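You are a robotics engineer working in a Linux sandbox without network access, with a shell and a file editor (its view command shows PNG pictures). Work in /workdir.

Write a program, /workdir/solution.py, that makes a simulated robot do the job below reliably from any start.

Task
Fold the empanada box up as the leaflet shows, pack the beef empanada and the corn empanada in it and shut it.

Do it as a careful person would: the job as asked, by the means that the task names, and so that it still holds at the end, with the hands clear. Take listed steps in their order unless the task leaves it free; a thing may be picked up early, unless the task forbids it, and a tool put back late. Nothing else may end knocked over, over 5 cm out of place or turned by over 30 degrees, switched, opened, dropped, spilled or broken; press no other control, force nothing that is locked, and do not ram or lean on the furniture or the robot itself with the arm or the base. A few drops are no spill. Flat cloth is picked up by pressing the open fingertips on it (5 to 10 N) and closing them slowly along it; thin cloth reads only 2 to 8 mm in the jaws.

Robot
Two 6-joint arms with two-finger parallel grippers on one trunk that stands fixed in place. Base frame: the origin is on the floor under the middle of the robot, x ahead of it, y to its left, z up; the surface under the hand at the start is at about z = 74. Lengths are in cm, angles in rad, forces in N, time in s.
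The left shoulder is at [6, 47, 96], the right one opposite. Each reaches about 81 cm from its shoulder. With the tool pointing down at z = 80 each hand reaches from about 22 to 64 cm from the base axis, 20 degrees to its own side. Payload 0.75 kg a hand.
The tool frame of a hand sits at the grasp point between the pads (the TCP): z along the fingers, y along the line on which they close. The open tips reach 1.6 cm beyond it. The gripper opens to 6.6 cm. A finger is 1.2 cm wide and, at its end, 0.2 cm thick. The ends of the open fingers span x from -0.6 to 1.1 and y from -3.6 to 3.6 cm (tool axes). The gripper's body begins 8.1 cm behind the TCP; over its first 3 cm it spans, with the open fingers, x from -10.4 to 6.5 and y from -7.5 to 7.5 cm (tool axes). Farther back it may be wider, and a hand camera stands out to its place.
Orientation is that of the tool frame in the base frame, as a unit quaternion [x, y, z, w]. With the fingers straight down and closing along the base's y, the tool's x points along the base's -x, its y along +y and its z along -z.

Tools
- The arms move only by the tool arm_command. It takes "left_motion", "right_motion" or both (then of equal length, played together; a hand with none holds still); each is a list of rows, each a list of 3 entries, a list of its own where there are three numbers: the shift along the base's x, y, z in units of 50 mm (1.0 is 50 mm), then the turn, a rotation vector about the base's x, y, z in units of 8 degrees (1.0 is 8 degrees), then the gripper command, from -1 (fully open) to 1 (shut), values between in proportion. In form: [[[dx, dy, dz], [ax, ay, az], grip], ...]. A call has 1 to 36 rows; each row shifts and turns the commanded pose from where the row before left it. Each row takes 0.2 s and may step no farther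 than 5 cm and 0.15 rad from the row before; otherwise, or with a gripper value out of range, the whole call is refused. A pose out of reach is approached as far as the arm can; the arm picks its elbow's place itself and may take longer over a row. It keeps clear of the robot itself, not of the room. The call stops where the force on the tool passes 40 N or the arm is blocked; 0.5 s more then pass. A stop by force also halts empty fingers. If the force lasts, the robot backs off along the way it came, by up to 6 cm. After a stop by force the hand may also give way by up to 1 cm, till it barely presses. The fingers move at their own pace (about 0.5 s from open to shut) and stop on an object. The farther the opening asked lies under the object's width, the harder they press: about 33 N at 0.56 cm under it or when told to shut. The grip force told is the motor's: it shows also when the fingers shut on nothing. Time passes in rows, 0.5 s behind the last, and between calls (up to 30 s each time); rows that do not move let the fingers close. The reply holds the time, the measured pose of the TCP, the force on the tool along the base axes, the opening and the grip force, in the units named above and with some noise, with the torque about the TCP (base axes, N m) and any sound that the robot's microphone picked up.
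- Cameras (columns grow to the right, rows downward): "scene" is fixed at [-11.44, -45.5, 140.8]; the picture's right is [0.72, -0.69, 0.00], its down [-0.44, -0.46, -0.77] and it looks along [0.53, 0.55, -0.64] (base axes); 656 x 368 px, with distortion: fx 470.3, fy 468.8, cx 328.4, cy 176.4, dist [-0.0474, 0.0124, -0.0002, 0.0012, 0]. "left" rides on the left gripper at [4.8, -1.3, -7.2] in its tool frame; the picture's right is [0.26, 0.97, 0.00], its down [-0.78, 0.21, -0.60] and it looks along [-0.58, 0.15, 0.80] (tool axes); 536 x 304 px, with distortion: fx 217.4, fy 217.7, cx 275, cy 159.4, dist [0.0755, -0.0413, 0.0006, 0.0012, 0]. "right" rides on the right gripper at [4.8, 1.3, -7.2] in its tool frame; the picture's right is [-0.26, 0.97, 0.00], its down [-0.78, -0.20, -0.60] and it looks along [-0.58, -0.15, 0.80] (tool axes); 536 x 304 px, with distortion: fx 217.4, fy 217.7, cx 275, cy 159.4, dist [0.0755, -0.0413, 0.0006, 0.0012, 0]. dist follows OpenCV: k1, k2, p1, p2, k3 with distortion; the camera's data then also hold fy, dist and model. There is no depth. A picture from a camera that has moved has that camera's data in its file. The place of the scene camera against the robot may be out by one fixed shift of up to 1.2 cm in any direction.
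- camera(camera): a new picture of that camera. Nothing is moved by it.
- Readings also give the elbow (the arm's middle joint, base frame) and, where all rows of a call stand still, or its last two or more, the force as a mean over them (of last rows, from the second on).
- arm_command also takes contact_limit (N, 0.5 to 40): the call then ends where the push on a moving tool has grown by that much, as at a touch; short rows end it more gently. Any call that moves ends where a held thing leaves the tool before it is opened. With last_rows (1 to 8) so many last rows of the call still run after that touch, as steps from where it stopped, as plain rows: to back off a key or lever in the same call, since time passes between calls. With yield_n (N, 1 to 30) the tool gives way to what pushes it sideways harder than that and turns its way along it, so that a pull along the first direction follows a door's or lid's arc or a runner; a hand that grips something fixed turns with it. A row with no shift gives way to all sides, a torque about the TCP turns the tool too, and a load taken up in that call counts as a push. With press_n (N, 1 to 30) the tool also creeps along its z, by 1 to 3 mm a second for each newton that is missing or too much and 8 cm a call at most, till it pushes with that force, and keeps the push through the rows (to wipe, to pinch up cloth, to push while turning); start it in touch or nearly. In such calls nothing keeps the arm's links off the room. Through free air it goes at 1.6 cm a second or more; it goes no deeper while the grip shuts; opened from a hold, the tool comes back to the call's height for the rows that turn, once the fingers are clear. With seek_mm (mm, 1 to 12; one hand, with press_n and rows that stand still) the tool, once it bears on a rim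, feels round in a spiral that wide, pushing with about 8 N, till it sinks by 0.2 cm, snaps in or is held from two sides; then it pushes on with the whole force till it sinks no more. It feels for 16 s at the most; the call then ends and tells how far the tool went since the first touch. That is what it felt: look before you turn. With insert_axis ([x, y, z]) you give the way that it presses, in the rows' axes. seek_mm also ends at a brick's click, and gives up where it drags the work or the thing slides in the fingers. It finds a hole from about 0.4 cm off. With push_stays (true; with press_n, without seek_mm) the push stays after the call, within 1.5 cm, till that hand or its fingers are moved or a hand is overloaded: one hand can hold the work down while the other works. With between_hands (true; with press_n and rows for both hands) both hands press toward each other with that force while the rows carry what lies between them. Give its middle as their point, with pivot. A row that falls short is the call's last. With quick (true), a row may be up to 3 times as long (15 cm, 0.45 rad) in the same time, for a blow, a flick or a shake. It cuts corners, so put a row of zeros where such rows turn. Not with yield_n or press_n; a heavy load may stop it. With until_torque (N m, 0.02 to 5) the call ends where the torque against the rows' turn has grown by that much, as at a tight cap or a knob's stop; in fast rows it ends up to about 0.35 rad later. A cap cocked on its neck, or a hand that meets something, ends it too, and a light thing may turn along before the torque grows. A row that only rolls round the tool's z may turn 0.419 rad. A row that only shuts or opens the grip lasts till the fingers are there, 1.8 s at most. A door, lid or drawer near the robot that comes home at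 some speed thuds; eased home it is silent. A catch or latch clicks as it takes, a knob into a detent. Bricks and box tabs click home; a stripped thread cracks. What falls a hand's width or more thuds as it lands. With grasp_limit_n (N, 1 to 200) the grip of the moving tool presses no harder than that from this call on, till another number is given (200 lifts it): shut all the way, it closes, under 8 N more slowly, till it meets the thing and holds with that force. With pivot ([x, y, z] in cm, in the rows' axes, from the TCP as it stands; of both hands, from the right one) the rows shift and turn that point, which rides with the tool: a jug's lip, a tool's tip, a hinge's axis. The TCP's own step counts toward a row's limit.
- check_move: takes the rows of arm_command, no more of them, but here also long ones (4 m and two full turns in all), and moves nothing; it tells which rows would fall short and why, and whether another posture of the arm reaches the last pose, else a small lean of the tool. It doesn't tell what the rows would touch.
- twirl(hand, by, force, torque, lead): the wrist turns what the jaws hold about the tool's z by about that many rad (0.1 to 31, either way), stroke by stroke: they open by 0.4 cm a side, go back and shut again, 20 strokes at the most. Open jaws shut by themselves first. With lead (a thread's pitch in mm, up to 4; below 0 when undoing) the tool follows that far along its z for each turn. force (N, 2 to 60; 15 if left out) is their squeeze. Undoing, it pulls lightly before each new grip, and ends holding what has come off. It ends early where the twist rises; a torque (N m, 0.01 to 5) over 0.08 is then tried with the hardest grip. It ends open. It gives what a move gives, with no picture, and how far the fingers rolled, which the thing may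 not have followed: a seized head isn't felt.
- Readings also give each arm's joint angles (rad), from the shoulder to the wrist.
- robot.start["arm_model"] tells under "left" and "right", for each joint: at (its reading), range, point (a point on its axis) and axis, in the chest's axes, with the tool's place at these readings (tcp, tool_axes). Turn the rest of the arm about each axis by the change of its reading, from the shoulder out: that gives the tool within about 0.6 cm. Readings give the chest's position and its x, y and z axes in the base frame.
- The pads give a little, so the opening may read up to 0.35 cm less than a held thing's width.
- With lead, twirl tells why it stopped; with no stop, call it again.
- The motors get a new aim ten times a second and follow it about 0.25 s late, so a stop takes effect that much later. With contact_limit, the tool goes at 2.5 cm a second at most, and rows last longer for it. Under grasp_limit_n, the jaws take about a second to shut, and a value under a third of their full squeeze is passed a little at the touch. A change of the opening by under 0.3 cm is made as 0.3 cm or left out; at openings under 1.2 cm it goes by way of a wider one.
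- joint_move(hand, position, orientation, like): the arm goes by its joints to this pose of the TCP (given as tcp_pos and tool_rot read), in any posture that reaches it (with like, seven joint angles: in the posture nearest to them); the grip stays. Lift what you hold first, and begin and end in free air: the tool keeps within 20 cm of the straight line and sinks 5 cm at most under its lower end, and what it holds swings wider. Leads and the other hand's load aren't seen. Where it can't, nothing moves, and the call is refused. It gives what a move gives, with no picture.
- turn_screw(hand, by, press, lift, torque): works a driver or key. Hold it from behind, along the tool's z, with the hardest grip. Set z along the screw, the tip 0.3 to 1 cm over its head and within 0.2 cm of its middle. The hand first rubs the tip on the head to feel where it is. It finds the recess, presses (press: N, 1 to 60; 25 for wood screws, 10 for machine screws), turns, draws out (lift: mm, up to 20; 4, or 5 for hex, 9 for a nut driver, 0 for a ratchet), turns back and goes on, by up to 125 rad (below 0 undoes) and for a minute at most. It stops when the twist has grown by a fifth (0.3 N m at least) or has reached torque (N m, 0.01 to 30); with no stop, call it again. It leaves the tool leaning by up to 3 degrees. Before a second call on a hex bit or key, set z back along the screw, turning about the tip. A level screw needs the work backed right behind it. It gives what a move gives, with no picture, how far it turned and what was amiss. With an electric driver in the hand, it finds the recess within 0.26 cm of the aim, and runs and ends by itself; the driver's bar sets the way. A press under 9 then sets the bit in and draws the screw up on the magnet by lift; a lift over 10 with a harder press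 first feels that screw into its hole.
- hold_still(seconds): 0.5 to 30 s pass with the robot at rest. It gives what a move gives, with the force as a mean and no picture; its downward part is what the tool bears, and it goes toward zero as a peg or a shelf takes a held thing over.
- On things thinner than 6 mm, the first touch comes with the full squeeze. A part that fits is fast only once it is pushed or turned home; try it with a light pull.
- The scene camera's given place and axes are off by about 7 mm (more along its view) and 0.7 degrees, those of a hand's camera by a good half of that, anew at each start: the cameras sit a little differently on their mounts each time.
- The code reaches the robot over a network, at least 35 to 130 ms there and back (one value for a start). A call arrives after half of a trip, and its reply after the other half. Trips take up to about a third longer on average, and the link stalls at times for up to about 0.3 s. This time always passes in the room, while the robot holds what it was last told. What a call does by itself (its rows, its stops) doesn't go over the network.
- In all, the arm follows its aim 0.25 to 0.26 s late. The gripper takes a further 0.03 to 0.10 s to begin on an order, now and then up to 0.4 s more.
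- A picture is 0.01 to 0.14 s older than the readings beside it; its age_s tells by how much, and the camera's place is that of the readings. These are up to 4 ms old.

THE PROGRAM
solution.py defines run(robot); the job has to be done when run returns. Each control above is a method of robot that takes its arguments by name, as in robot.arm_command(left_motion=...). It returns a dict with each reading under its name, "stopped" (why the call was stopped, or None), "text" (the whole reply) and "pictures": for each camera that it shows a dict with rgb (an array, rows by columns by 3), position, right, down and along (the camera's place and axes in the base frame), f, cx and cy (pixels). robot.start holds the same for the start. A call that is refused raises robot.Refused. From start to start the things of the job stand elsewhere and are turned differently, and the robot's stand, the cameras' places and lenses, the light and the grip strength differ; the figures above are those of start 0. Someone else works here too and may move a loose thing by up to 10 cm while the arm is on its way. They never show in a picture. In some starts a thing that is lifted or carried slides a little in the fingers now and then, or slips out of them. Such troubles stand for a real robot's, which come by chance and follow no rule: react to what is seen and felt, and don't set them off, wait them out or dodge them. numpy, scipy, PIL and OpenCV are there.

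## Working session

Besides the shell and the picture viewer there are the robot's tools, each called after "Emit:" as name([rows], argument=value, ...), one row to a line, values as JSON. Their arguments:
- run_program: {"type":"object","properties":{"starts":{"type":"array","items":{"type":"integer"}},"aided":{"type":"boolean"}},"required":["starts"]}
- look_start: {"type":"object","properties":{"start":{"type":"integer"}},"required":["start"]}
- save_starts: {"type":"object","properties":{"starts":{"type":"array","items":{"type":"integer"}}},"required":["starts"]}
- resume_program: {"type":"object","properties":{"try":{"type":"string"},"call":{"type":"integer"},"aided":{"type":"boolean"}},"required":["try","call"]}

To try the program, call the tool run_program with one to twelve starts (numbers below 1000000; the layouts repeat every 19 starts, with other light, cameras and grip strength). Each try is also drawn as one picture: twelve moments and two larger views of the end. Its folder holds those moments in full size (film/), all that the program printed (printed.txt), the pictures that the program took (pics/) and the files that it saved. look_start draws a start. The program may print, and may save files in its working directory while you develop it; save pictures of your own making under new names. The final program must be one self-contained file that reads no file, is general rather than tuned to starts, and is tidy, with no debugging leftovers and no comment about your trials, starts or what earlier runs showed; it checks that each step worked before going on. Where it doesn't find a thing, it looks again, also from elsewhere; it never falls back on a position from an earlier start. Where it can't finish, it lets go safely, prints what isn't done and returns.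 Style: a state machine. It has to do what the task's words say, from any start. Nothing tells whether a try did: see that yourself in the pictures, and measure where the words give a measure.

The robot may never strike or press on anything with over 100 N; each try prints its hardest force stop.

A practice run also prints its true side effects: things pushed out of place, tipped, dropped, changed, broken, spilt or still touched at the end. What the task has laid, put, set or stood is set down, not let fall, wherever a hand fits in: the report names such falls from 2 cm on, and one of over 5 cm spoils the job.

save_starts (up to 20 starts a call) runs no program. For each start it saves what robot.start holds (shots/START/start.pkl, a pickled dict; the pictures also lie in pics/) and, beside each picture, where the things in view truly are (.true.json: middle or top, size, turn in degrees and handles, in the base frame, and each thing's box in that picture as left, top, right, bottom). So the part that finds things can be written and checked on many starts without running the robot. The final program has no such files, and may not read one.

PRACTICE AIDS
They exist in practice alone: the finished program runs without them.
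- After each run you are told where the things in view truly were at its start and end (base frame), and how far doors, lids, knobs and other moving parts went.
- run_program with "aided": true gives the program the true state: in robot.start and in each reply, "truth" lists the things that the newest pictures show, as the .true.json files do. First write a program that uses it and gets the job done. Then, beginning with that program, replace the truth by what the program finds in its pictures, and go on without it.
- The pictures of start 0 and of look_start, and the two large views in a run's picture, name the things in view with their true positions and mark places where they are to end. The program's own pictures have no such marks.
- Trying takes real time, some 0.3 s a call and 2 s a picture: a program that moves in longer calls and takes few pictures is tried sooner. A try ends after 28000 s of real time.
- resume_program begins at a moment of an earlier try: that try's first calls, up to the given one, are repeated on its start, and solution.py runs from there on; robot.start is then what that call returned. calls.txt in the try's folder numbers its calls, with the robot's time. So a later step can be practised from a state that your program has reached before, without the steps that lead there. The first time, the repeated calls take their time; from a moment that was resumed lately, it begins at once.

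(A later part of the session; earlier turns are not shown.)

```bash
cd /workdir && cat src/c_motion.py src/e_plan.py
```

```text
# ---------------------------------------------------------------- moving

FULL_SQUEEZE = 200


class Trouble(Exception):
    """A step did not go as it should."""


class NoWay(Trouble):
    """A hand cannot get there; nothing has been moved."""


class Path:
    """True tool poses, one per row, each with a jaw gap and the force that the tool is to exert."""

    def __init__(self, arm, origin=ZERO, axes=np.eye(3)):
        self.arm, self.origin, self.axes, self.keys = arm, origin, axes, []
        p, R = arm.aim()
        self.p, self.R = (p - origin) @ axes, axes.T @ R
        self.gap, self.push, self.pivot = arm.gap, arm.push @ axes, arm.pivot

    def put(self, point, R, pivot=None, gap=None, push=None):
        """One row that puts `pivot` (tool frame), where the push acts, at `point`."""
        self.pivot = self.pivot if pivot is None else pivot
        self.gap = self.gap if gap is None else gap
        self.push = self.push if push is None else vec(push)
        self.p, self.R = point - R @ self.pivot, R
        self.keys.append((self.origin + self.axes @ self.p, self.axes @ R, self.gap,
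                          self.axes @ self.push, self.pivot))
        return self

    def to(self, point=None, R=None, pivot=None, gap=None, push=None, step=2.5, twist=0.1, rows=1):
        """A straight line of the pivot, with an even turn and an even change of the push."""
        pivot = self.pivot if pivot is None else pivot
        start, axes, force = self.p + self.R @ pivot, self.R, self.push
        shift = ZERO if point is None else point - start
        rotation = ZERO if R is None else rotvec(R @ axes.T)
        more = ZERO if push is None else vec(push) - force
        rows = int(np.ceil(max(rows, norm(shift) / step, norm(rotation) / twist)))
        for share in np.arange(1, rows + 1) / rows:
            self.put(start + share * shift, turn(share * rotation) @ axes, pivot, gap, force + share * more)
        return self

    def by(self, shift, **options):
        return self.to(self.p + self.R @ self.pivot + shift, **options)


class Arm:
    """Turns true poses into rows, making up for the joints' friction, sag and softness."""

    def __init__(self, hand, belief):
        self.hand, self.belief = hand, belief
        self.gap, self.push, self.pivot, self.mounted, self.view = OPEN, ZERO, TIP, False, None
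        self.unsure = False  # after a stop the commanded pose is only known roughly

    def read(self, reply):
        self.read_p = vec(reply[self.hand + '_tcp_pos'])
        self.read_R = Rotation.from_quat(reply[self.hand + '_tool_rot']).as_matrix()
        self.q = inverse(self.hand, self.read_p, self.read_R)
        listed = np.delete(vec(reply[self.hand + '_joint angles']), 2)
        if not np.abs(self.q - listed).max() < 0.02:
            self.q = listed
        self.opening = reply[self.hand + '_opening']

    def pose(self):
        return self.belief.tool(self.hand, self.q)

    def point(self, pivot=TIP):
        p, R = self.pose()
        return p + R @ pivot

    def holds_card(self):
        return 0.08 < self.opening < 0.5

    def aim(self):
        return self.belief.tool(self.hand, self.aim_q)

    def lag(self, q):
        """How far the joints sag, and how far friction holds them back."""
        weight = gravity_torques(self.hand, q)
        return (-weight * vec(0, 0.0029, 0.0024, 0.013, 0.027, 0),
                vec(0.0045, 0.003 + 0.0013 * abs(weight[1]), 0.0075, 0.0025, 0.0018, 0.004))

    def settle(self, commanded=None):
        """Aim at where the arm now is; `commanded` is the pose that the robot holds, if that has changed."""
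        self.commanded = self.commanded if commanded is None else commanded
        self.aim_q, self.push = self.q, ZERO
        sag, band = self.lag(self.q)
        lead = np.nan_to_num(inverse(self.hand, *self.commanded) - self.q) - sag
        self.friction = np.clip(lead / band, -1, 1)
        self.rest = lead - band * self.friction

    def row(self, p, R, gap, push, pivot):
        """Shift and turn of the commanded pose that bring the tool to this true pose with this push."""
        self.key = p, R, gap, push, pivot
        q = self.belief.joints(self.hand, p, R)
        moved = q - self.aim_q
        self.friction = np.clip(self.friction + moved / 0.001, -1, 1)
        self.rest = self.rest * np.exp(-np.abs(moved) / 0.02)
        sag, band = self.lag(q)
        p, R, points, axes = linkage(self.hand, q)
        torques = np.cross(axes, p + R @ pivot - points) @ push / 100
        p, R = linkage(self.hand, q + sag + band * self.friction + self.rest + torques / JOINT_STIFFNESS)[:2]
        shift, rotation = p - self.commanded[0], rotvec(R @ self.commanded[1].T)
        self.commanded, self.aim_q, self.gap, self.push, self.pivot = (p, R), q, gap, push, pivot
        return shift, rotation, 1 - 2 * gap / OPEN


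class Rig:
    """The robot's two arms and three cameras."""

    def __init__(self, robot):
        self.robot, self.belief, self.room, self.wary = robot, Belief(), Room(), True
        self.clicks, self.squeeze, self.dead_ends = 0, FULL_SQUEEZE, []
        self.arms = {hand: Arm(hand, self.belief) for hand in SIGN}
        self.left, self.right = self.arms['left'], self.arms['right']
        self.read(robot.start)
        for arm in self.arms.values():
            arm.settle((arm.read_p, arm.read_R))

    def read(self, reply):
        self.reply = reply
        self.clicks += sum(line.count('click') for line in reply['text'].splitlines() if 'heard' in line)
        for arm in self.arms.values():
            arm.read(reply)

    def view(self, camera, picture=None):
        view = View(picture or self.robot.camera(camera=camera)['pictures'][camera])
        view.camera = camera
        if camera in self.arms:
            arm = self.arms[camera]
            view.joints, view.mount = arm.q, (arm.read_R.T @ view.R, (view.t - arm.read_p) @ arm.read_R)
        self.hide_hands(view)
        if self.room.table is not None:
            R, eye = self.belief.camera(view)
            pixels = np.indices(view.light.shape)[::-1].reshape(2, -1).T
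            view.backdrop = self.room.bare_table(eye, view.rays(pixels, R)).reshape(view.light.shape)
        return view

    def hide_hands(self, view):
        """Blank out the parts of a view that show the robot's hands."""
        R, t = self.belief.camera(view)
        mask = np.zeros(view.light.shape, np.uint8)
        for arm in self.arms.values():
            p, axes = arm.pose()
            if arm.hand == view.camera:
                for side in (1, -1):
                    corners = (FINGER_HULL + arm.opening / 2 * EY) * [1, side, 1]
                    pixels = view.project(p + corners @ axes.T, R, t)[0]
                    cv2.fillConvexPoly(mask, cv2.convexHull(pixels.round().astype(np.int32)), 1)
            else:
                pixels, depth = view.project(hand_balls(p, axes, arm.opening), R, t)
                for pixel, distance, radius in zip(pixels, depth, RADII):
                    if distance > 2 * radius:
                        cv2.circle(mask, pixel.round().astype(int).tolist(), int(view.focal[0] * radius / distance), 1, -1)
        view.blank_out(mask)

    def path(self, arm):
        """A new path for this arm, in the box frame."""
        return Path(arm, *on_table(self.belief.pose))

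    def on_box(self, point):
        origin, axes = on_table(self.belief.pose)
        return (point - origin) @ axes

    def play(self, *paths, holding=False):
        """Play paths together; raises Trouble where one is out of reach or is cut short.

        Card that leaves the fingers ends the paths only if a hand was meant to be `holding` it.
        """
        length = max(len(path.keys) for path in paths)
        keys = {path.arm: path.keys + path.keys[-1:] * (length - len(path.keys)) for path in paths}
        for arm, own in keys.items():
            q = self.belief.joints(arm.hand, *(vec([key[k] for key in own]) for k in (0, 1)), sag=False)
            if joint_margin(q, JOINT_SPARE).min() < 0:
                raise NoWay(f'out of the {arm.hand} arm\'s reach')
        for _ in range(6):
            pressing = {arm: arm.key for arm in self.arms.values() if arm not in keys and arm.push.any()}
            done = self.send(keys)
            if done is None:
                return
            for arm in self.arms.values() if self.reply['stopped'] else keys:
                arm.settle(linkage(arm.hand, arm.q + arm.lag(arm.q)[0])[:2])
                arm.unsure = True
            if holding or 'left the tool' not in (self.reply['stopped'] or ''):
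                break
            keys, length = {arm: own[done:] for arm, own in keys.items()}, length - done
            keys.update({arm: [key] * length for arm, key in pressing.items()})
        raise Trouble(self.reply['stopped'] or 'a move fell short')

    def send(self, keys):
        """Command the arms through these keys; None if all went well, else how many were done."""
        rows, numbers = {arm.hand + '_motion': [] for arm in keys}, []
        for number, moment in enumerate(zip(*keys.values())):
            steps = [arm.row(*key) for arm, key in zip(keys, moment)]
            parts = 1 + int(max(max(norm(shift) / 4.8, norm(rotation) / 0.143) for shift, rotation, _ in steps))
            numbers += [number] * parts
            for motion, (shift, rotation, grip) in zip(rows.values(), steps):
                motion += [[(shift / 5 / parts).tolist(), (deg(rotation) / 8 / parts).tolist(), float(grip)]] * parts
        for first in range(0, len(numbers), 36):
            motions = {name: motion[first:first + 36] for name, motion in rows.items()}
            self.read(self.robot.arm_command(**motions, grasp_limit_n=self.squeeze))
            if self.reply['stopped'] or 'out of reach' in self.reply['text']:
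                row = re.search(r'row (\d+)', self.reply['stopped'] or '')
                return numbers[min(first + (int(row[1]) - 1 if row else 35), len(numbers) - 1)]
        return None

    def wait(self, seconds):
        self.read(self.robot.hold_still(seconds=seconds))

    def jump(self, arm, q):
        """A move by the joints through free air, which also fixes the commanded pose."""
        p, R = linkage(arm.hand, q)[:2]
        self.read(self.robot.joint_move(hand=arm.hand, position=p.tolist(), like=np.insert(q, 2, 0).tolist(),
                                        orientation=Rotation.from_matrix(R).as_quat().tolist()))
        arm.settle((p, R))
        arm.unsure = False

    def clearance(self, points):
        """Distance of points from the table, the things on it and the standing parts of the box."""
        gaps = np.minimum(self.room.clearance(points), points[..., 2] - TABLE)
        if self.belief.has_box:
            gaps = np.minimum(gaps, cKDTree(standing_points(self.belief.angles)).query(self.on_box(points))[0])
        return gaps

    def leeway(self, arm, joints, gap):
        """The least gap between a hand at these joint angles and the things round it or the other arm."""
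        other = self.arms[OTHER[arm.hand]]
        balls = vec([hand_balls(*self.belief.tool(arm.hand, q), gap) for q in joints])
        gaps = self.clearance(balls)
        balls = np.concatenate([balls, [forearm_balls(arm.hand, q) for q in joints]], 1)
        others = np.concatenate([hand_balls(*other.pose(), other.gap), forearm_balls(other.hand, other.q)])
        radii = np.concatenate([RADII, [3.3] * 4])
        return min((gaps - RADII).min(), apart(balls, radii, others[None], radii).min())

    def travel(self, arm, p, R, gap=OPEN, pivot=TIP):
        """Through free air to a tool pose in the base frame, by the lowest way that keeps clear."""
        (p0, R0), best = arm.aim(), None
        for rise, drop in ((0, 0), (3, 3), (0, 8), (8, 0), (8, 8), (14, 14), (20, 20)):
            level = max(p0[2] + rise, p[2] + drop)
            stops = vec([arm.aim_q, self.belief.joints(arm.hand, vec(*p0[:2], level if rise else p0[2]), R0),
                         self.belief.joints(arm.hand, vec(*p[:2], level if drop else p[2]), R),
                         self.belief.joints(arm.hand, p, R)])
            if joint_margin(stops[1:], JOINT_SPARE).min() < 0:
                continue
            joints = np.concatenate([np.linspace(a, b, 2 + int(np.abs((b - a) * [18, 18, 14, 9, 9, 8]).max()))[1:]
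                                     for a, b in zip(stops, stops[1:]) if np.abs(b - a).max() > 0.02]
                                    + [stops[-1:]])
            leeway = min(self.leeway(arm, joints, max(gap, arm.gap)), 2.5)
            if best is None or leeway > best[0] + 0.3:
                best = leeway, joints
            if leeway >= 2.2:
                break
        if best is None or best[0] < min(0, self.leeway(arm, [arm.aim_q], max(gap, arm.gap)) - 0.3):
            raise NoWay(f'no free way for the {arm.hand} hand')
        path = Path(arm)
        for q in best[1]:
            there, axes = self.belief.tool(arm.hand, q)
            path.put(there + axes @ pivot, axes, pivot, gap, ZERO)
        self.play(path)
        if arm.unsure or np.abs((arm.q - arm.aim_q) * [1.5, 1.5, 1.2, 1, 1, 1]).max() > 0.022:
            self.jump(arm, arm.aim_q)
            self.play(Path(arm).to(p + R @ pivot, R, rows=2))

    def approach(self, arm, point, R, pivot, gap):
        """Travel till `pivot` is at a point of the box frame, if need be by way of the parking place."""
        origin, axes = on_table(self.belief.pose)
        goal = origin + axes @ (point - R @ pivot), axes @ R, gap, pivot
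        try:
            self.travel(arm, *goal)
        except NoWay:
            park(self, arm)
            self.travel(arm, *goal)


# ---------------------------------------------------------------- choosing where the hands go
# Scores are 0 at the limit of what can be done and 1 where it is comfortable.

OTHER = {'left': 'right', 'right': 'left'}
HOLD_FORCE = 23.0


def on_table(pose):
    """Origin and axes of a box at pose (x, y, yaw)."""
    return vec(pose[0], pose[1], TABLE), turn_z(pose[2])


def tool_keys(stops):
    """Tool poses and gaps from stops that each give a point, the tool's axes, its pivot at that point, and the gap."""
    return [(point - R @ pivot, R, gap) for point, R, pivot, gap in stops]


class Poses:
    """Tool poses in the box frame; the last axis runs over the moments of one stroke."""

    def __init__(self, strokes):
        self.p, self.R, self.gap = (vec([[key[k] for key in keys] for keys in strokes]) for k in range(3))
        self.balls = hand_balls(self.p, self.R, self.gap)
        self.above_table = (self.balls[..., 2] - RADII)[..., BODY].min((1, 2))

    def comfort(self, rig, hand, pose, spare=0.0, among=slice(None)):
        """How well an arm reaches each stroke and keeps clear of the room, with the box at `pose`."""
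        origin, axes = on_table(pose)
        q = rig.belief.joints(hand, origin + self.p[among] @ axes.T, axes @ self.R[among], sag=False)
        score = np.minimum((joint_margin(q).min(-1) - 0.02 - spare) / 0.12, self.above_table[among] / 1.5)
        score[(np.abs(np.diff(q, axis=1)) > np.pi).any((1, 2))] = -1
        near = score > 0
        gaps = rig.room.clearance(origin + self.balls[among][near] @ axes.T) - RADII
        score[near] = np.minimum(score[near], (gaps.min((1, 2)) - 0.5) / 2.5)
        return score


class Hold:
    """Fingertips pressed on a spot of the box."""

    force, entry = HOLD_FORCE, 3 * UP

    def __init__(self, spot, R, lean, gap):
        self.spot, self.R, self.lean, self.gap = spot, R, lean, gap
        self.pivot = TIP - 0.5 * EX * np.sign(np.round(R[2, 0], 2))
        self.keys = tool_keys([(spot, R, self.pivot, gap)])


def clear_of(holds, standing):
    balls = Poses([hold.keys for hold in holds]).balls[:, 0]
    free = (cKDTree(standing).query(balls)[0] - RADII).min(1) > 0.7
    return [hold for hold, ok in zip(holds, free) if ok]


def holds_on(panels, standing):
    """Ways to press both open fingertips on these flat panels, clear of the standing ones."""
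    outlines = [OUTLINE[INDEX[name]] for name in panels]
    spots = vec([(x, y, 2 * HALF) for x in np.arange(-9.9, 10, 3.3) for y in np.arange(-15.3, 26, 2.9)])
    holds = []
    for heading in rad(np.arange(0, 360, 30)):
        toward = turn_z(heading) @ EX
        across = np.cross(toward, UP)
        rim = spots[:, None, :2] + vec([a * 4.2 * across + b * 0.9 * toward for a in (1, -1) for b in (1, -1)])[:, :2]
        inside = (np.min([beyond_outline(outline, rim) for outline in outlines], 0) < 0).all(1)
        for lean in (-18, 5, 20, 31, 40):
            R = tool_axes(leaning(toward, lean), -across)
            holds += [Hold(spot, R, lean, OPEN) for spot in spots[inside]]
    return clear_of(holds, standing)


def holds_from_behind(standing):
    """Ways to press the shut fingertips on the floor, reaching in between the back ears."""
    return clear_of([Hold(vec(x, y, 2 * HALF), tool_axes(leaning(turn_z(rad(skew)) @ -EY, lean), closing), lean, 0)
                     for x in (-2, 0, 2) for y in (2, 3.5, 5) for skew in range(-45, 46, 15) for lean in (20, 31, 40)
                     for closing in (np.cross(turn_z(rad(skew)) @ EY, UP), -np.cross(turn_z(rad(skew)) @ EY, UP), UP, -UP)],
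                    standing)


class Job:
    """A step done by one hand while the other presses the box on the table.

    A subclass gives `ways` to do it, their `keys` (tool poses) and `load` (the twist on the holding hand), and the
    `outcome`: the angles at which it leaves hinges, of which the `watched` ones are to be looked at afterwards.
    """

    home, outcome, watched, close_looks = vec(39, 25, np.pi), {}, (), True

    def prepare(self, holds):
        self.holds = holds
        self.work = Poses([self.keys(way) for way in self.ways])
        self.hold = Poses([hold.keys for hold in holds])
        gaps = apart(self.hold.balls[:, -1], RADII, self.work.balls.reshape(len(self.ways), -1, 3),
                     np.tile(RADII, self.work.p.shape[1])).T
        spots = vec([hold.spot for hold in holds])
        twist = vec([self.load(way, spots) for way in self.ways])
        self.together = np.minimum((gaps - 1.0) / 3.0, (125 - twist) / 70)
        self.liking = (vec([self.like(way) for way in self.ways])[:, None] - twist / 500
                       - vec([abs(hold.lean) for hold in holds]) / 400)

    def like(self, way):
        return 0.0

    def stance(self, rig, pose, least=0.0):
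        """The best (score, working hand, way, hold) with the box at `pose`; None if all score under `least`."""
        best = None
        for hand in SIGN:
            work = self.work.comfort(rig, hand, pose)
            for name, arm, way, spot in rig.dead_ends:
                if (name, arm) == (self.name, hand) and way in self.ways and norm((pose - spot) * [1, 1, 15]) < 2.5:
                    work[self.ways.index(way)] = 0
            ways = np.flatnonzero(work > least)
            holds = np.flatnonzero((self.together[ways] > least).any(0))
            if len(holds) == 0:
                continue
            hold = self.hold.comfort(rig, OTHER[hand], pose, 0.06, holds)
            score = np.minimum(np.minimum(work[ways, None], hold), self.together[np.ix_(ways, holds)])
            liked = np.where(score > least, np.minimum(score, 1) + self.liking[np.ix_(ways, holds)], -np.inf)
            i, j = np.unravel_index(liked.argmax(), liked.shape)
            if score[i, j] > least and (best is None or liked[i, j] > best[0]):
                best = (liked[i, j], min(score[i, j], 1), hand, self.ways[ways[i]], self.holds[holds[j]])
        return best and best[1:]

    def run(self, rig, hand, way, hold):
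        arm, holder, self.taken = rig.arms[hand], rig.arms[OTHER[hand]], hold
        park(rig, arm)
        rig.approach(holder, hold.spot + hold.entry, hold.R, hold.pivot, hold.gap)
        check_box(rig, holder, self.close_looks)
        rig.play(rig.path(holder).to(hold.spot + hold.entry / 5, hold.R).to(hold.spot, push=-hold.force * UP, rows=4))
        rig.approach(arm, *self.hover(way))
        check_box(rig, arm, self.close_looks)
        self.perform(rig, arm, holder, way)
        rig.belief.expect_angles(self.outcome)
        park(rig, arm)
        rig.play(rig.path(holder).to(push=ZERO, rows=2).by(4 * UP))
```

```bash
cd /workdir && cat src/j_main.py devtools.py
```

```text
# ---------------------------------------------------------------- the job, state by state

class GiveUp(Exception):
    """A step has failed too often."""


class OutOfReach(Trouble):
    """There is no place for the box at which the hands can do a step."""


def let_go(rig):
    """Take the load off both hands, open them, and draw them back out of the box."""
    for arm in sorted(rig.arms.values(), key=lambda arm: arm.push[2], reverse=True):
        gap = min(max(arm.gap, arm.opening + 2.0), OPEN) if arm.opening > 0.08 else arm.gap
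        for way in (-arm.aim()[1][:, 2], UP) if norm(arm.aim()[0] - PARKED[arm.hand]) > 3 else ():
            try:
                rig.play(Path(arm).to(gap=gap, push=ZERO, rows=3).by(6 * way, step=1.0))
                break
            except Trouble:
                continue
    rig.squeeze = FULL_SQUEEZE
    for _ in range(2):
        for arm in rig.arms.values():
            try:
                park(rig, arm)
            except Trouble:
                continue


class Packer:
    """The state machine. Each state does one piece of work, or finds that none is left, and names the next state."""

    WORK = {'survey': 'find the box', 'sides': 'fold up the sides', 'ears': 'fold in the ears',
            'front': 'lock the front wall', 'lid': 'lift the lid', 'wings': 'fold the wings',
            'flap': 'fold the flap', 'back': 'raise the back wall', 'pack': 'pack the empanadas', 'shut': 'shut the box'}
    MOST_TRIES, MOST_TROUBLES, GOOD_ENOUGH = 5, 8, 0.55

    def __init__(self, robot):
        self.rig, self.state = Rig(robot), 'survey'
        self.tries, self.troubles, self.started = Counter(), Counter(), set()
        self.doubtful, self.other_shape, self.packed = None, {}, []

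    def run(self):
        while self.state != 'done':
            try:
                self.state = self.step()
            except (Trouble, GiveUp, self.rig.robot.Refused) as trouble:
                print(f'{self.state}: {trouble}')
                let_go(self.rig)
                self.troubles[self.state] += 1
                if isinstance(trouble, GiveUp) or self.troubles[self.state] >= self.MOST_TROUBLES:
                    left = list(self.WORK)[list(self.WORK).index(self.state):]
                    print('Not done:', ', '.join(self.WORK[state] for state in left))
                    return
                self.doubtful = (self.doubtful or []) if self.state != 'survey' else None
                self.rig.wary = not isinstance(trouble, Moved)
        park(self.rig, *self.rig.arms.values())
        print('The box is folded, packed and shut.')

    def step(self):
        self.look_again()
        return getattr(self, self.state)()

    def look_again(self):
        """Look at the box, if anything has happened to it; if it is lost, the last step may have ended otherwise."""
        if self.doubtful is None:
            return
        belief, before = self.rig.belief, self.rig.belief.pose
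        try:
            inspect(self.rig, self.doubtful)
        except Lost:
            shape, self.other_shape = self.other_shape, {name: belief.angle(name) for name in self.other_shape}
            belief.expect_angles(shape)
            raise
        self.rig.wary |= norm(belief.pose - before) > 1.5
        self.doubtful, self.other_shape = None, {}

    def short_of(self, name, degrees):
        """Whether a hinge is still short of an angle; a little less will do after each try."""
        return self.rig.belief.angle(name) < degrees - 3 * self.tries[name]

    def choose(self, jobs, also=None):
        """The job that is easiest now, with its stance; first moves the box if none is easy enough."""
        rig = self.rig

        def best(pose, least=0.0):
            options = [(*stance, job) for job in jobs for stance in [job.stance(rig, pose, least)] if stance]
            return max(options, key=lambda option: option[0], default=(0,))

        def suits(pose, least):
            score = best(pose, least)[0]
            return min(score, 0.5 + 0.5 * (also.stance(rig, pose) or (0,))[0]) if score and also else score

        for _ in range(4):
            score = best(rig.belief.pose)[0]
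            move = score < self.GOOD_ENOUGH and plan_move(rig, suits, score + 0.15 * (score > 0), jobs[0].home)
            if not move:
                break
            self.doubtful = []
            move_box(rig, *move)
            self.look_again()
        score, *stance = best(rig.belief.pose)
        if not score:
            raise OutOfReach(f'the hands cannot get at the {jobs[0].name}')
        return stance

    def do(self, *jobs, also=None):
        *stance, job = self.choose(jobs, also)
        if self.tries[job.name] >= self.MOST_TRIES:
            raise GiveUp(f'the {job.name} does not come right')
        before, self.other_shape = {name: self.rig.belief.angle(name) for name in job.outcome}, job.outcome
        try:
            job.run(self.rig, *stance)
        except NoWay:
            self.rig.dead_ends.append((job.name, *stance[:2], self.rig.belief.pose))
            raise
        finally:
            self.doubtful = job.watched
        self.tries[job.name] += 1
        self.troubles.clear()
        self.rig.wary, self.other_shape = True, before
        self.look_again()
        return job

    def survey(self):
        survey(self.rig)
        return 'sides'

    def sides(self):
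        angles = self.rig.belief.angles
        jobs = [Fold('side' + end, angles) for end in '+-' if end in self.started and self.short_of('side' + end, 77)]
        jobs += [SideStart(ear + end, angles) for end in '+-' if end not in self.started
                 for ear in ('back ear', 'front ear')]
        if not jobs:
            self.tries -= Counter({name: self.MOST_TRIES for name in NAMES if 'ear' in name})
            return 'ears'
        job = self.do(*jobs)
        if isinstance(job, SideStart):
            self.started.add(job.name[-1])
        elif self.rig.belief.angle(job.name) < 20:
            self.started.remove(job.name[-1])
        return 'sides'

    def ears(self):
        jobs = [Ear(ear + end, self.rig.belief.angles) for ear, least in (('front ear', 62), ('back ear', 81))
                for end in '+-' if self.short_of(ear + end, least)]
        if not jobs:
            return 'front'
        self.do(*jobs)
        return 'ears'

    def front(self):
        rig = self.rig
        if rig.belief.angle('front') > 78 and rig.belief.angle('inner') > 80:
            return 'lid'
        try:
            self.do(FrontRoll(rig.belief.angles))
        except OutOfReach:
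            if self.lid() == 'wings':  # with its lid up the box is shorter and can go nearer to the other hand
                raise
        return 'front'

    def lid(self):
        if self.rig.belief.angle('back') + self.rig.belief.angle('lid') > 30:
            return 'wings'
        self.do(LidLift(self.rig.belief.angles))
        return 'lid'

    def wings(self):
        jobs = [(WingTwist if self.rig.belief.angle(name) < 55 else WingPinch)(name, self.rig.belief.angles)
                for name in ('wing+', 'wing-') if self.short_of(name, 90)]
        if not jobs:
            return 'flap'
        self.do(*jobs)
        return 'wings'

    def flap(self):
        self.do(FlapTwist(self.rig.belief.angles))
        return 'flap' if self.short_of('back', 12) else 'back'

    def back(self):
        self.do(BackWall(self.rig.belief.angles))
        return 'back' if self.short_of('back', 30) else 'pack'

    def loose_pastry(self):
        """An empanada that is not in the tray yet."""
        rig = self.rig
        board = [] if rig.room.board is None else [rig.room.board]
        for spot in (*board, *LOOKOUTS['right'], rig.belief.pose - (0, 12, 0)):
            view = look_down(rig, rig.right, spot)
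            if board:
                pose, score = locate_board(rig.belief, [view], board[0], (12, 12, 0.5))
                rig.room.board = pose if score > 0.55 else rig.room.board
            for pose in find_pastries(rig, view):
                if not in_tray(rig, pose):
                    return pose
        raise Trouble('no empanada was found')

    def pack(self):
        rig = self.rig
        if self.tries['empanada'] or self.troubles['pack']:
            view = look_down(rig, rig.right, rig.belief.pose)
            self.packed = [pose for pose in find_pastries(rig, view) if in_tray(rig, pose)]
        good = [pose for pose in self.packed if well_packed(rig, pose)]
        if len(good) == 2:
            return 'shut'
        askew = [pose for pose in self.packed if not well_packed(rig, pose)]
        pastry = askew[0] if askew else self.loose_pastry()
        taken = [np.sign(rig.on_box(vec(*pose[:2], TABLE))[0]) for pose in good + askew[1:]]
        job = Pack(rig, pastry, [half for half in (1, -1) if half not in taken])
        if askew and not job.stance(rig, rig.belief.pose):
            if len(self.packed) == 2:
                return 'shut'
            job = Pack(rig, self.loose_pastry(), [-np.sign(rig.on_box(vec(*pastry[:2], TABLE))[0])])
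        self.do(job, also=Shut(rig.belief.angles))
        return 'pack'

    def shut(self):
        self.do(Shut(self.rig.belief.angles))
        back, lid = self.rig.belief.angle('back'), self.rig.belief.angle('lid')
        return 'done' if back > 76 and back + lid > 173 else 'shut'


def run(robot):
    Packer(robot).run()
"development only: logging, snapshots, truth"
import sys,os,glob,pickle,types,time,re,traceback
def load(parts=None):
    m=types.ModuleType('sol'); sys.modules['sol']=m
    for f in sorted(glob.glob('/workdir/src/[a-y]_*.py')): exec(compile(open(f).read(),f,'exec'),m.__dict__)
    return m
S=load(); globals().update({k:v for k,v in S.__dict__.items() if not k.startswith('__')})
TN={'front':'front wall','top':'wall top','inner':'inner wall','back':'back wall','lid':'lid','flap':'lid flap','side+':'right side','side-':'left side','front ear+':'right front ear','front ear-':'left front ear','back ear+':'right back ear','back ear-':'left back ear','wing+':'right lid wing','wing-':'left lid wing'}
SH={'front':'F','top':'T','inner':'I','back':'B','lid':'L','flap':'Fl','side+':'S+','side-':'S-','front ear+':'Ef+','front ear-':'Ef-','back ear+':'Eb+','back ear-':'Eb-','wing+':'W+','wing-':'W-'}
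r1=lambda x,n=1:np.round(np.asarray(x,float),n).tolist()
class Spy:
    "wraps the robot: counts calls, keeps the newest truth, logs"
    def __init__(s,robot,n=0): s._r=robot; s.n=n; s.start=robot.start; s.Refused=robot.Refused; s.T={}; s.last={}; s.t=0; s.f=open('log.txt','w'); s.note(robot.start); s.tag=''; s.t=0
    def note(s,r):
        s.fresh={t['name']:t for t in r.get('truth',[]) or []}; s.T.update(s.fresh); s.t=r.get('time_s',s.t)
    def log(s,*a): print(*a,file=s.f,flush=True)
    def ang(s,n): return s.T.get('empanada box '+TN[n],{}).get('now',0)
    def pose(s): b=s.T['empanada box']; return b['centre'][0],b['centre'][1],rad(b['yaw'])
    def state(s,names=None):
        b=s.fresh.get('empanada box'); o=f"{b['centre'][0]},{b['centre'][1]},{b['yaw']:.0f}"+(f" z{b['centre'][2]-74.15:.1f}" if b['centre'][2]>74.25 else '')+(f" t{b['tilt']}" if b['tilt'] else '') if b else 'box?'
        last=s.last; now={n:(lambda a:round(a,1) if abs(a)<6 and abs(a)>0.45 else round(a))(s.fresh['empanada box '+t]['now']) for n,t in TN.items() if 'empanada box '+t in s.fresh}
        s.last={**last,**now}; return o+' '+' '.join(f'{SH[n]}={a}' for n,a in now.items() if a!=last.get(n,0))
    def __getattr__(s,k):
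        def call(**kw):
            r=getattr(s._r,k)(**kw); s.n+=1; s.note(r); return r
        return call
def sheet(ims,cols,path='/workdir/v/a.png'):
    h,w=ims[0].shape[:2]; ims=[cv2.resize(i,(w,h)) for i in ims]
    while len(ims)%cols: ims.append(np.zeros_like(ims[0]))
    cv2.imwrite(path,np.vstack([np.hstack(ims[i:i+cols]) for i in range(0,len(ims),cols)]))
def draw(view,m,sc=1):
    im=cv2.resize(view.rgb[...,::-1].astype(np.uint8),None,fx=sc,fy=sc,interpolation=cv2.INTER_CUBIC)
    if m is not None:
        for uv,k,ok,h in zip(m.pixels,m.kind,m.matched,m.hidden):
            if ok or not h: cv2.circle(im,tuple(np.round((uv+0.5)*sc-0.5).astype(int).tolist()),1,[(0,255,0),(255,255,0),(255,0,255)][k] if ok else (0,0,255),-1)
    return im
def light(view):
    if view is None: return None
    v=View.__new__(View); v.__dict__.update({k:view.__dict__[k] for k in ('R','t','focal','centre','size','covered','mount','camera','joints')}); return v
class DevRig(Rig):
    def __init__(s,robot,n=0):
        s.spy=Spy(robot,n); super().__init__(s.spy); s.log=s.spy.log; s.keep=True
    def play(s,*paths,tag='',**kw):
        err=None
        try: super().play(*paths,**kw)
        except Trouble as e: err=e
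        if isinstance(err,NoWay):
            for p in paths:
                q=s.belief.joints(p.arm.hand,vec([k[0] for k in p.keys]),vec([k[1] for k in p.keys]),sag=False); m=joint_margin(q); k=m.argmin(); s.log('NOWAY',p.arm.hand,k,len(m),r1(q[k],2),r1(p.keys[k][0]))
        o=f'{s.spy.n} {tag or sys._getframe(1).f_code.co_name}'
        if o.endswith('travel') and not err: return
        for p in paths:
            a=p.arm; P,R=a.pose(); P2,R2=a.aim(); e=(P+R@a.pivot-P2-R2@a.pivot)@p.axes
            o+=f" |{a.hand[0]} e{r1(e,2)} {deg(norm(rotvec(R@R2.T))):.1f} F{r1(vec(s.reply[a.hand+'_ft_force'])@p.axes,0)}".replace('.0,',',').replace('.0]',']').replace(', ',',')+(f" o{a.opening}/{s.reply[a.hand+'_finger_force']:.0f}" if a.opening<6.5 and a.opening>0.03 else '')
        ex=[l for l in s.reply['text'].split('\n') if l and not l.startswith(('time_s','left_','right_','chest','left joints','right joints','stops so far'))]
        s.log(o,'|',s.spy.state(),*ex,*([f'TROUBLE {err}'] if err else []))
        if err: raise err
    def send(s,keys):
        d=super().send(keys)
        if d is not None: s.log(s.spy.n,'STOP at key',d,s.reply['stopped'],s.spy.state())
        return d
    def wait(s,t): super().wait(t); s.log(s.spy.n,'wait',s.spy.state())
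    def jump(s,arm,q): s.log(s.spy.n,'JUMP',arm.hand,r1(arm.q-q,3)); super().jump(arm,q)
    def view(s,camera,picture=None):
        if picture is None:
            picture=s.robot.camera(camera=camera)['pictures'][camera]
        v=super().view(camera,picture); v.n=s.spy.n
        pickle.dump(dict(pic=picture,camera=camera,joints=getattr(v,'joints',None),mount=getattr(v,'mount',None),belief=s.belief,room=s.room,hands={h:(a.q,a.opening) for h,a in s.arms.items()},truth=s.spy.fresh,T=s.spy.T),open(f'v{v.n:03d}_{camera}.pkl','wb'))
        cv2.imwrite(f'p{v.n:03d}_{camera}.png',picture['rgb'][:,:,::-1])
        return v
    def errors(s):
        b=s.belief; t=s.spy.T.get('empanada box')
        if not t: return f'box{r1(b.pose[:2])},{deg(b.pose[2]):.0f} '+' '.join(f'{SH[n]}~{b.angle(n):.0f}' for n in TN if abs(b.angle(n))>4)
        return f"err{r1(b.pose[:2]-t['centre'][:2])},{deg(wrap(b.pose[2]-rad(t['yaw']))):.1f} "+' '.join(f'{SH[n]}~{b.angle(n):.0f}({s.spy.ang(n):.0f})' for n in TN if abs(b.angle(n)-s.spy.ang(n))>4)

ORIG={k:getattr(S,k) for k in ('match_box','inspect','check_box','move_box','find_pastries','survey')}
def hook(g):
    def match(belief,view,guess=None):
        p0=belief.pose; ok=ORIG['match_box'](belief,view,guess); m=view.marks; d=belief.pose-p0
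        if m is not None and hasattr(m,'pixels'): cv2.imwrite(f'p{view.n:03d}_{view.camera}.png',draw(view,m))
        g.log(' ',view.n,'fit',view.camera[0],'ok' if ok else 'BAD',f'{m.matched.sum()}/{(~m.hidden).sum()}' if m is not None else '',f'd{r1(d[:2],2)},{deg(d[2]):.1f}'); return ok
    def told(name):
        def call(rig,*a):
            t=time.process_time()
            try: return ORIG[name](rig,*a)
            finally: g.log(g.spy.n,name.upper(),g.errors(),'|',g.spy.state(),f'cpu{time.process_time()-t:.0f}')
        return call
    def move(rig,h,route):
        g.log(f'MOVE {h.hand} {"press" if h.pressed else "grip"} {r1(h.point)} to {r1(route[-1][:2])},{deg(route[-1][2]):.0f} in {len(route)}'); return ORIG['move_box'](rig,h,route)
    def past(rig,view):
        f=ORIG['find_pastries'](rig,view); g.log(' ',view.n,'pastries',[(r1(p[:2]),round(deg(p[2]))) for p in f],'true',[(t['centre'],t['yaw']) for n,t in g.spy.fresh.items() if n.endswith('empanada')]); return f
    S.match_box=match; S.move_box=move; S.find_pastries=past
    for k in ('inspect','check_box','survey'): setattr(S,k,told(k))
class Halt(BaseException): pass
class DevPacker(Packer):
    def __init__(s,robot,resume=None,stop=None,rig=None):
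        S.Rig=lambda r:(rig or DevRig)(r,resume[1] if resume else 0); super().__init__(robot); g=s.rig; hook(g); s.snaps={}; s.stop=stop
        if resume:
            s.snaps={k:v for k,v in pickle.load(open(glob.glob(f'/workdir/runs/{resume[0]}*')[0]+'/snaps.pkl','rb')).items() if k<=resume[1]}
            own,rg=pickle.loads(s.snaps[resume[1]]); s.__dict__.update(own); g.spy.T=rg.pop('T'); g.__dict__.update(rg); g.left,g.right=g.arms['left'],g.arms['right']; g.read(robot.start)
            for a in g.arms.values(): g.jump(a,a.aim_q)
    def snap(s):
        g=s.rig
        for a in g.arms.values(): a.view=light(a.view)
        s.snaps[g.spy.n]=pickle.dumps(({k:v for k,v in s.__dict__.items() if k not in('rig','snaps','stop')},dict(T=g.spy.T,**{k:getattr(g,k) for k in ('belief','room','wary','clicks','squeeze','arms')})))
        pickle.dump(s.snaps,open('snaps.pkl','wb'))
    def step(s):
        s.rig.log(f'== {s.rig.spy.n} {s.state} t={s.rig.spy.t:.0f} wall={time.time()-T0:.0f} cpu={time.process_time():.0f}'); s.snap()
        if s.stop and s.stop(s): raise Halt
        try: return super().step()
        except (Trouble,GiveUp) as e: s.rig.log(f'!! {s.state}: {type(e).__name__} {e} @',*(f.name for f in traceback.extract_tb(e.__traceback__)[2:])); raise
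    def choose(s,jobs,also=None):
        t=time.process_time(); r=super().choose(jobs,also); hand,way,hold,job=r; b=s.rig.belief
        s.rig.log(f'JOB {type(job).__name__} {job.name} {job.stance(s.rig,b.pose)[0]:.2f} {hand} {way} hold',hold and (r1(hold.spot[:2]),hold.lean),f'at {r1(b.pose[:2])},{deg(b.pose[2]):.0f} cpu{time.process_time()-t:.0f}'); return r
T0=time.time()
def drive(robot,resume=None,stop=None,rig=None,fix=None):
    p=DevPacker(robot,resume,stop,rig); fix and fix(p)
    try: p.run()
    except Halt: pass
    except Exception: p.rig.log(traceback.format_exc()); raise
    p.rig.log(f'END {p.state} t={p.rig.spy.t:.0f} wall={time.time()-T0:.0f} cpu={time.process_time():.0f}'); return p
```

```bash
cd /workdir && cut -c1-230 runs/063_start13/log.txt | head -60; echo ------; cut -c1-230 runs/063_start4/log.txt | head -90
```

```text
== 0 survey t=0 wall=0 cpu=0
0 JUMP left [0.7, 0.877, -1.049, -0.001, 0.197, 1.096]
1 JUMP right [0.476, 0.556, -0.732, -0.003, 0.195, 0.872]
  0 fit s ok 418/450 d[-0.2, -1.38],-0.1
  0 fit s ok 418/450 d[-0.02, 0.01],-0.0
  0 fit l ok 257/266 d[-0.13, 1.55],-0.1
  0 fit r ok 105/127 d[0.15, 0.06],0.1
  3 fit s ok 254/265 d[0.02, 0.0],-0.0
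  5 fit l ok 345/366 d[-0.01, 0.19],-0.1
  8 fit l ok 267/298 d[0.07, 0.03],-0.0
  11 fit l ok 274/290 d[0.01, 0.04],-0.0
  14 fit l ok 303/316 d[0.03, 0.04],-0.0
17 JUMP right [0.005, 0.024, -0.049, -0.002, 0.013, -0.004]
  20 fit r ok 322/346 d[-0.38, 0.1],-0.5
  23 fit r ok 257/267 d[-0.08, -0.11],-0.1
  25 fit r ok 192/203 d[0.28, 0.05],0.3
  27 fit r BAD 150/382 d[0.0, 0.0],0.0
  27 fit r BAD 150/382 d[0.0, 0.0],0.0
  29 fit r ok 202/326 d[0.11, -0.04],0.1
31 SURVEY err[-0.4, -0.5],-0.8  | 36.5,21.0,174  cpu13
== 31 sides t=93 wall=112 cpu=14
MOVE left press [-0.0, 5.0, 0.3] to [31.6, 32.5],173 in 7
  34 fit l ok 144/157 d[-0.03, -0.09],-0.0
34 CHECK_BOX err[-0.5, -0.6],-0.8  | 36.5,21.0,174  cpu0
35 move_box |l e[0.32,-0.29,-0.07] 0.7 F[3,-3,22] | 36.5,21.0,174 
36 move_box |l e[-0.37,0.35,-0.08] 0.6 F[0,0,6] | 32.3,31.1,178 
37 move_box |l e[0.05,0.03,0.11] 0.3 F[1,1,-3] | 32.3,31.1,178 
  39 fit l ok 252/256 d[0.53, -2.18],3.8
  40 fit s ok 306/356 d[-0.05, 0.1],0.1
40 INSPECT err[-0.6, -0.3],-0.8  | 32.3,31.1,178  cpu1
MOVE left press [-0.0, 5.0, 0.3] to [30.2, 32.8],177 in 2
  42 fit l ok 137/147 d[0.11, -0.03],-0.2
42 CHECK_BOX err[-0.5, -0.3],-0.9  | 32.3,31.1,178  cpu0
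43 move_box |l e[0.22,-0.17,-0.06] 0.5 F[3,-1,21] | 32.3,31.1,178 
44 move_box |l e[-0.37,0.24,-0.05] 0.7 F[-1,-1,8] | 31.0,32.7,178 
45 move_box |l e[-0.03,0.02,0.19] 0.2 F[-1,-1,-4] | 31.0,32.7,178 
  47 fit l ok 217/234 d[0.59, -0.53],-0.1
  48 fit s ok 287/349 d[-0.01, 0.03],0.0
48 INSPECT err[-0.6, -0.2],-0.6  | 31.0,32.7,178  cpu1
JOB SideStart back ear- 0.71 left (0, 0, -1, 14, 28) hold ([-0.0, 25.3], -18) at [30.4, 32.5],177 cpu5
  51 fit r ok 36/43 d[-0.27, -0.06],0.4
51 CHECK_BOX err[-0.9, -0.4],-0.2  | 31.0,32.9,178  cpu0
52 STOP at key 5 stopped in row 6 (right hand): the force on the tool passed its limit at 40 N (the readings are from after the stop); the commanded pose is now the measured one 31.2,33.6,178 
52 run |r e[0,-0,0] 0.0 F[1,3,5] | 31.2,33.6,178  stopped in row 6 (right hand): the force on the tool passed its limit at 40 N (the readings are from after the stop); the commanded pose is now the measured one TROUBLE stopped in 
!! sides: Trouble stopped in row 6 (right hand): the force on the tool passed its limit at 40 N (the readings are from after the stop); the commanded pose is now the measured one @ sides do run play play play
53 let_go |r e[-0.08,-0.1,-0.32] 0.4 F[3,6,-2] | 31.2,33.6,178 
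54 JUMP right [0.001, -0.008, 0.02, -0.007, -0.021, -0.002]
== 56 sides t=152 wall=181 cpu=23
57 JUMP left [-0.001, 0.001, -0.0, -0.004, 0.001, 0.001]
  60 fit l ok 312/354 d[0.6, 0.94],-0.7
  61 fit s ok 89/92 d[0.0, 0.03],0.1
61 INSPECT err[-0.5, -0.1],-0.9  | 31.2,33.6,178  cpu1
JOB SideStart back ear- 0.71 left (0, 0, -1, 14, 28) hold ([-0.0, 25.3], -18) at [30.7, 33.5],177 cpu0
  64 fit r ok 39/45 d[-0.33, 0.17],0.4
64 CHECK_BOX err[-0.9, -0.5],0.6  | 31.3,34.1,177  cpu0
65 STOP at key 5 stopped in row 6 (right hand): the force on the tool passed its limit at 40 N (the readings are from after the stop); the commanded pose is now the measured one 31.5,35.2,177 
65 run |r e[0,-0,0] 0.0 F[1,2,3] | 31.5,35.2,177  stopped in row 6 (right hand): the force on the tool passed its limit at 40 N (the readings are from after the stop); the commanded pose is now the measured one TROUBLE stopped in 
!! sides: Trouble stopped in row 6 (right hand): the force on the tool passed its limit at 40 N (the readings are from after the stop); the commanded pose is now the measured one @ sides do run play play play
66 let_go |r e[-0.01,0.02,-0.28] 0.4 F[4,7,-3] | 31.5,35.2,177 
67 JUMP right [-0.007, -0.004, 0.018, 0.002, -0.021, -0.008]
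------
== 0 survey t=0 wall=0 cpu=0
0 JUMP left [0.659, 0.679, -0.795, -0.0, 0.139, 1.053]
1 JUMP right [0.65, 0.688, -0.97, 0.002, 0.299, 1.047]
  3 fit s ok 252/287 d[-0.49, -0.06],-1.8
  0 fit s ok 161/189 d[-0.0, 0.04],-0.1
  0 fit l ok 155/158 d[-0.4, 0.28],0.1
  0 fit r ok 99/102 d[-0.34, -0.22],-0.1
  3 fit s ok 253/288 d[-0.03, -0.02],0.0
  5 fit l ok 211/231 d[-0.18, 0.09],0.0
  8 fit l ok 122/194 d[-0.63, -0.25],0.3
  11 fit l ok 157/171 d[-0.07, 0.01],0.0
  14 fit l ok 201/214 d[0.01, -0.02],0.0
17 JUMP right [0.002, -0.038, 0.077, -0.003, -0.043, 0.011]
  20 fit r ok 195/242 d[-0.11, 0.03],-0.3
  23 fit r ok 207/261 d[-0.01, -0.06],-0.0
  25 fit r ok 261/278 d[0.11, -0.03],0.1
  27 fit r ok 189/242 d[0.03, -0.05],0.0
29 SURVEY err[-0.3, 0.1],0.4  | 29.1,23.6,155  cpu12
== 29 sides t=88 wall=106 cpu=13
JOB SideStart back ear- 1.00 right (0, 0, -1, 26, 14) hold ([-3.3, 2.1], 40) at [28.8, 23.7],155 cpu0
  32 fit l ok 133/150 d[0.1, -0.06],-0.4
32 CHECK_BOX err[-0.2, 0.1],0.0  | 29.1,23.6,155  cpu0
33 STOP at key 4 stopped in row 5 (left hand): the force on the tool passed its limit at 46 N (the readings are from after the stop); the commanded pose is now the measured one 29.1,23.6,155 
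33 run |l e[0,-0,-0] 0.0 F[0,-1,6] | 29.1,23.6,155  stopped in row 5 (left hand): the force on the tool passed its limit at 46 N (the readings are from after the stop); the commanded pose is now the measured one TROUBLE stopped in
!! sides: Trouble stopped in row 5 (left hand): the force on the tool passed its limit at 46 N (the readings are from after the stop); the commanded pose is now the measured one @ sides do run play play play
34 let_go |l e[-0.09,0.14,-0.27] 0.2 F[-0,-0,-4] | 29.1,23.6,155 
35 JUMP left [-0.003, 0.007, 0.008, -0.0, -0.008, -0.003]
== 37 sides t=116 wall=138 cpu=16
  39 fit l ok 270/303 d[0.11, 0.06],0.1
  40 fit s ok 253/289 d[0.02, 0.01],0.1
40 INSPECT err[-0.1, 0.1],0.2  | 29.1,23.6,155  cpu1
JOB SideStart back ear- 1.00 right (0, 0, -1, 26, 14) hold ([-3.3, 2.1], 40) at [29.0, 23.7],155 cpu0
  42 fit l ok 134/147 d[-0.03, -0.05],-0.2
42 CHECK_BOX err[-0.1, 0.1],0.1  | 29.1,23.6,155  cpu0
43 run |l e[0.22,-0.12,-0.06] 0.7 F[10,-4,36] | 29.1,23.6,155 
44 JUMP right [0.001, -0.002, 0.002, 0.005, -0.003, -0.003]
  47 fit r ok 87/97 d[-0.14, -0.1],0.4
47 CHECK_BOX err[-0.3, 0.0],0.5  | 29.1,23.6,155  cpu0
48 touch_down |r e[0.07,0.33,-0.16] 0.6 F[1,6,8] | 29.2,23.5,155 
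49 STOP at key 21 stopped in row 22 (left hand): the force on the tool passed its limit at 44 N (the readings are from after the stop); the commanded pose is now the measured one 29.2,23.5,156 Eb-=47
49 lift_edge |r e[0,0,-0] 0.0 F[-1,-1,4] |l e[0,-0,0] 0.0 F[-1,-1,6] | 29.2,23.5,156  stopped in row 22 (left hand): the force on the tool passed its limit at 44 N (the readings are from after the stop); the commanded pose is now 
!! sides: Trouble stopped in row 22 (left hand): the force on the tool passed its limit at 44 N (the readings are from after the stop); the commanded pose is now the measured one @ sides do run perform lift_edge play play play
50 let_go |l e[-0.12,0.26,-0.18] 0.3 F[-1,0,-3] | 29.2,23.6,156 Eb-=21
51 let_go |r e[-0.23,-0.07,-0.6] 0.2 F[4,8,-1] | 29.2,23.6,156 
52 JUMP left [-0.008, 0.008, 0.005, 0.001, -0.003, -0.007]
55 JUMP right [0.006, -0.006, 0.023, -0.012, -0.02, 0.007]
== 57 sides t=160 wall=193 cpu=21
  59 fit l ok 252/300 d[0.35, 0.11],0.5
  60 fit s ok 257/286 d[0.02, 0.0],0.1
60 INSPECT err[0.0, 0.1],0.1 Eb-~0(21) | 29.2,23.6,156  cpu1
JOB SideStart back ear- 1.00 right (0, 0, -1, 26, 14) hold ([-3.3, 2.1], 40) at [29.2, 23.7],156 cpu0
  62 fit l ok 130/148 d[-0.08, -0.04],-0.0
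62 CHECK_BOX err[-0.1, 0.1],0.1 Eb-~0(21) | 29.2,23.6,156  cpu0
63 run |l e[0.07,-0.18,-0.07] 0.8 F[8,-4,35] | 29.3,23.5,156 
  65 fit r ok 71/96 d[-0.09, -0.01],0.3
65 CHECK_BOX err[-0.3, 0.2],0.3 Eb-~0(21) | 29.3,23.5,156  cpu0
66 touch_down |r e[0.15,-0.05,-0.17] 0.4 F[0,2,6] | 29.3,23.5,156 
67 STOP at key 5 stopped in row 6 (left hand): the force on the tool passed its limit at 43 N (the readings are from after the stop); the commanded pose is now the measured one 29.3,23.5,156 
67 lift_edge |r e[-0,-0,0] 0.0 F[-0,-4,0] |l e[-0,-0,-0] 0.0 F[-0,-3,5] | 29.3,23.5,156  stopped in row 6 (left hand): the force on the tool passed its limit at 43 N (the readings are from after the stop); the commanded pose is no
!! sides: Trouble stopped in row 6 (left hand): the force on the tool passed its limit at 43 N (the readings are from after the stop); the commanded pose is now the measured one @ sides do run perform lift_edge play play play
68 let_go |l e[-0.12,0.11,-0.22] 0.5 F[-0,0,-4] | 29.3,23.5,156 
69 let_go |r e[-0.24,-0.34,-0.46] 0.8 F[2,5,-2] | 29.3,23.5,156 
70 JUMP left [-0.0, 0.002, 0.008, -0.003, -0.004, 0.005]
73 JUMP right [0.001, -0.006, 0.023, -0.011, -0.018, -0.002]
== 75 sides t=201 wall=243 cpu=27
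  77 fit l ok 257/295 d[0.25, -0.02],-0.1
  78 fit s ok 253/287 d[0.01, 0.0],0.1
78 INSPECT err[-0.0, 0.1],0.3 Eb-~0(21) | 29.3,23.5,156  cpu2
JOB SideStart back ear- 1.00 right (0, 0, -1, 26, 14) hold ([-3.3, 2.1], 40) at [29.3, 23.6],156 cpu0
  80 fit l ok 129/151 d[-0.07, -0.08],0.0
80 CHECK_BOX err[-0.1, 0.1],0.3 Eb-~0(21) | 29.3,23.5,156  cpu0
81 run |l e[0.09,-0.27,-0.06] 0.7 F[9,-5,35] | 29.3,23.5,156 
  83 fit r ok 76/95 d[-0.13, -0.01],0.2
83 CHECK_BOX err[-0.3, 0.2],0.6 Eb-~0(21) | 29.4,23.4,156  cpu0
84 touch_down |r e[0.37,0.08,-0.18] 0.6 F[1,5,7] | 29.4,23.4,157 
85 lift_edge |r e[0.26,-0.67,0.05] 1.7 F[-0,9,0] |l e[-0.01,-0.21,-0.05] 0.8 F[7,-7,35] | 29.4,23.4,157 Eb-=52
86 let_down |r e[0.04,-0.17,0.12] 0.3 F[1,-1,1] |l e[-0.03,-0.21,-0.06] 1.0 F[8,-3,34] | 29.4,23.4,157 Eb-=24
87 perform |r e[-0.17,-0.09,-0.06] 0.2 F[-2,5,4] o0.2/26 | 29.4,23.4,157 Eb-=59
88 STOP at key 2 stopped in row 3 (left hand): the force on the tool passed its limit at 43 N (the readings are from after the stop); the commanded pose is now the measured one 29.4,23.3,156 S-=4.1 Eb-=58
88 perform |r e[0,0,0] 0.0 F[0,6,-0] o0.2/26 | 29.4,23.3,156  stopped in row 3 (left hand): the force on the tool passed its limit at 43 N (the readings are from after the stop); the commanded pose is now the measured one TROUBLE 
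!! sides: Trouble stopped in row 3 (left hand): the force on the tool passed its limit at 43 N (the readings are from after the stop); the commanded pose is now the measured one @ sides do run perform play play play
89 let_go |l e[0.06,0.18,-0.22] 0.3 F[-0,0,-4] | 29.4,23.4,156 S-=3.4 Eb-=57
90 let_go |r e[0.02,0.06,-0.48] 0.8 F[3,4,-3] o2.18/0 | 29.6,23.9,158 S-=1.4 Eb-=30
91 JUMP left [-0.006, 0.012, 0.004, -0.003, -0.007, -0.01]
94 JUMP right [0.012, 0.011, 0.011, -0.009, -0.012, 0.025]
== 96 sides t=253 wall=311 cpu=32
  98 fit l ok 264/299 d[0.47, 0.53],0.8
  99 fit s ok 255/290 d[0.01, -0.0],0.0
99 INSPECT err[-0.0, 0.2],-0.6 Eb-~0(30) | 29.6,23.9,158  cpu1
JOB SideStart back ear- 1.00 right (0, 0, -1, 26, 14) hold ([-3.3, 2.1], 40) at [29.6, 24.1],157 cpu0
```

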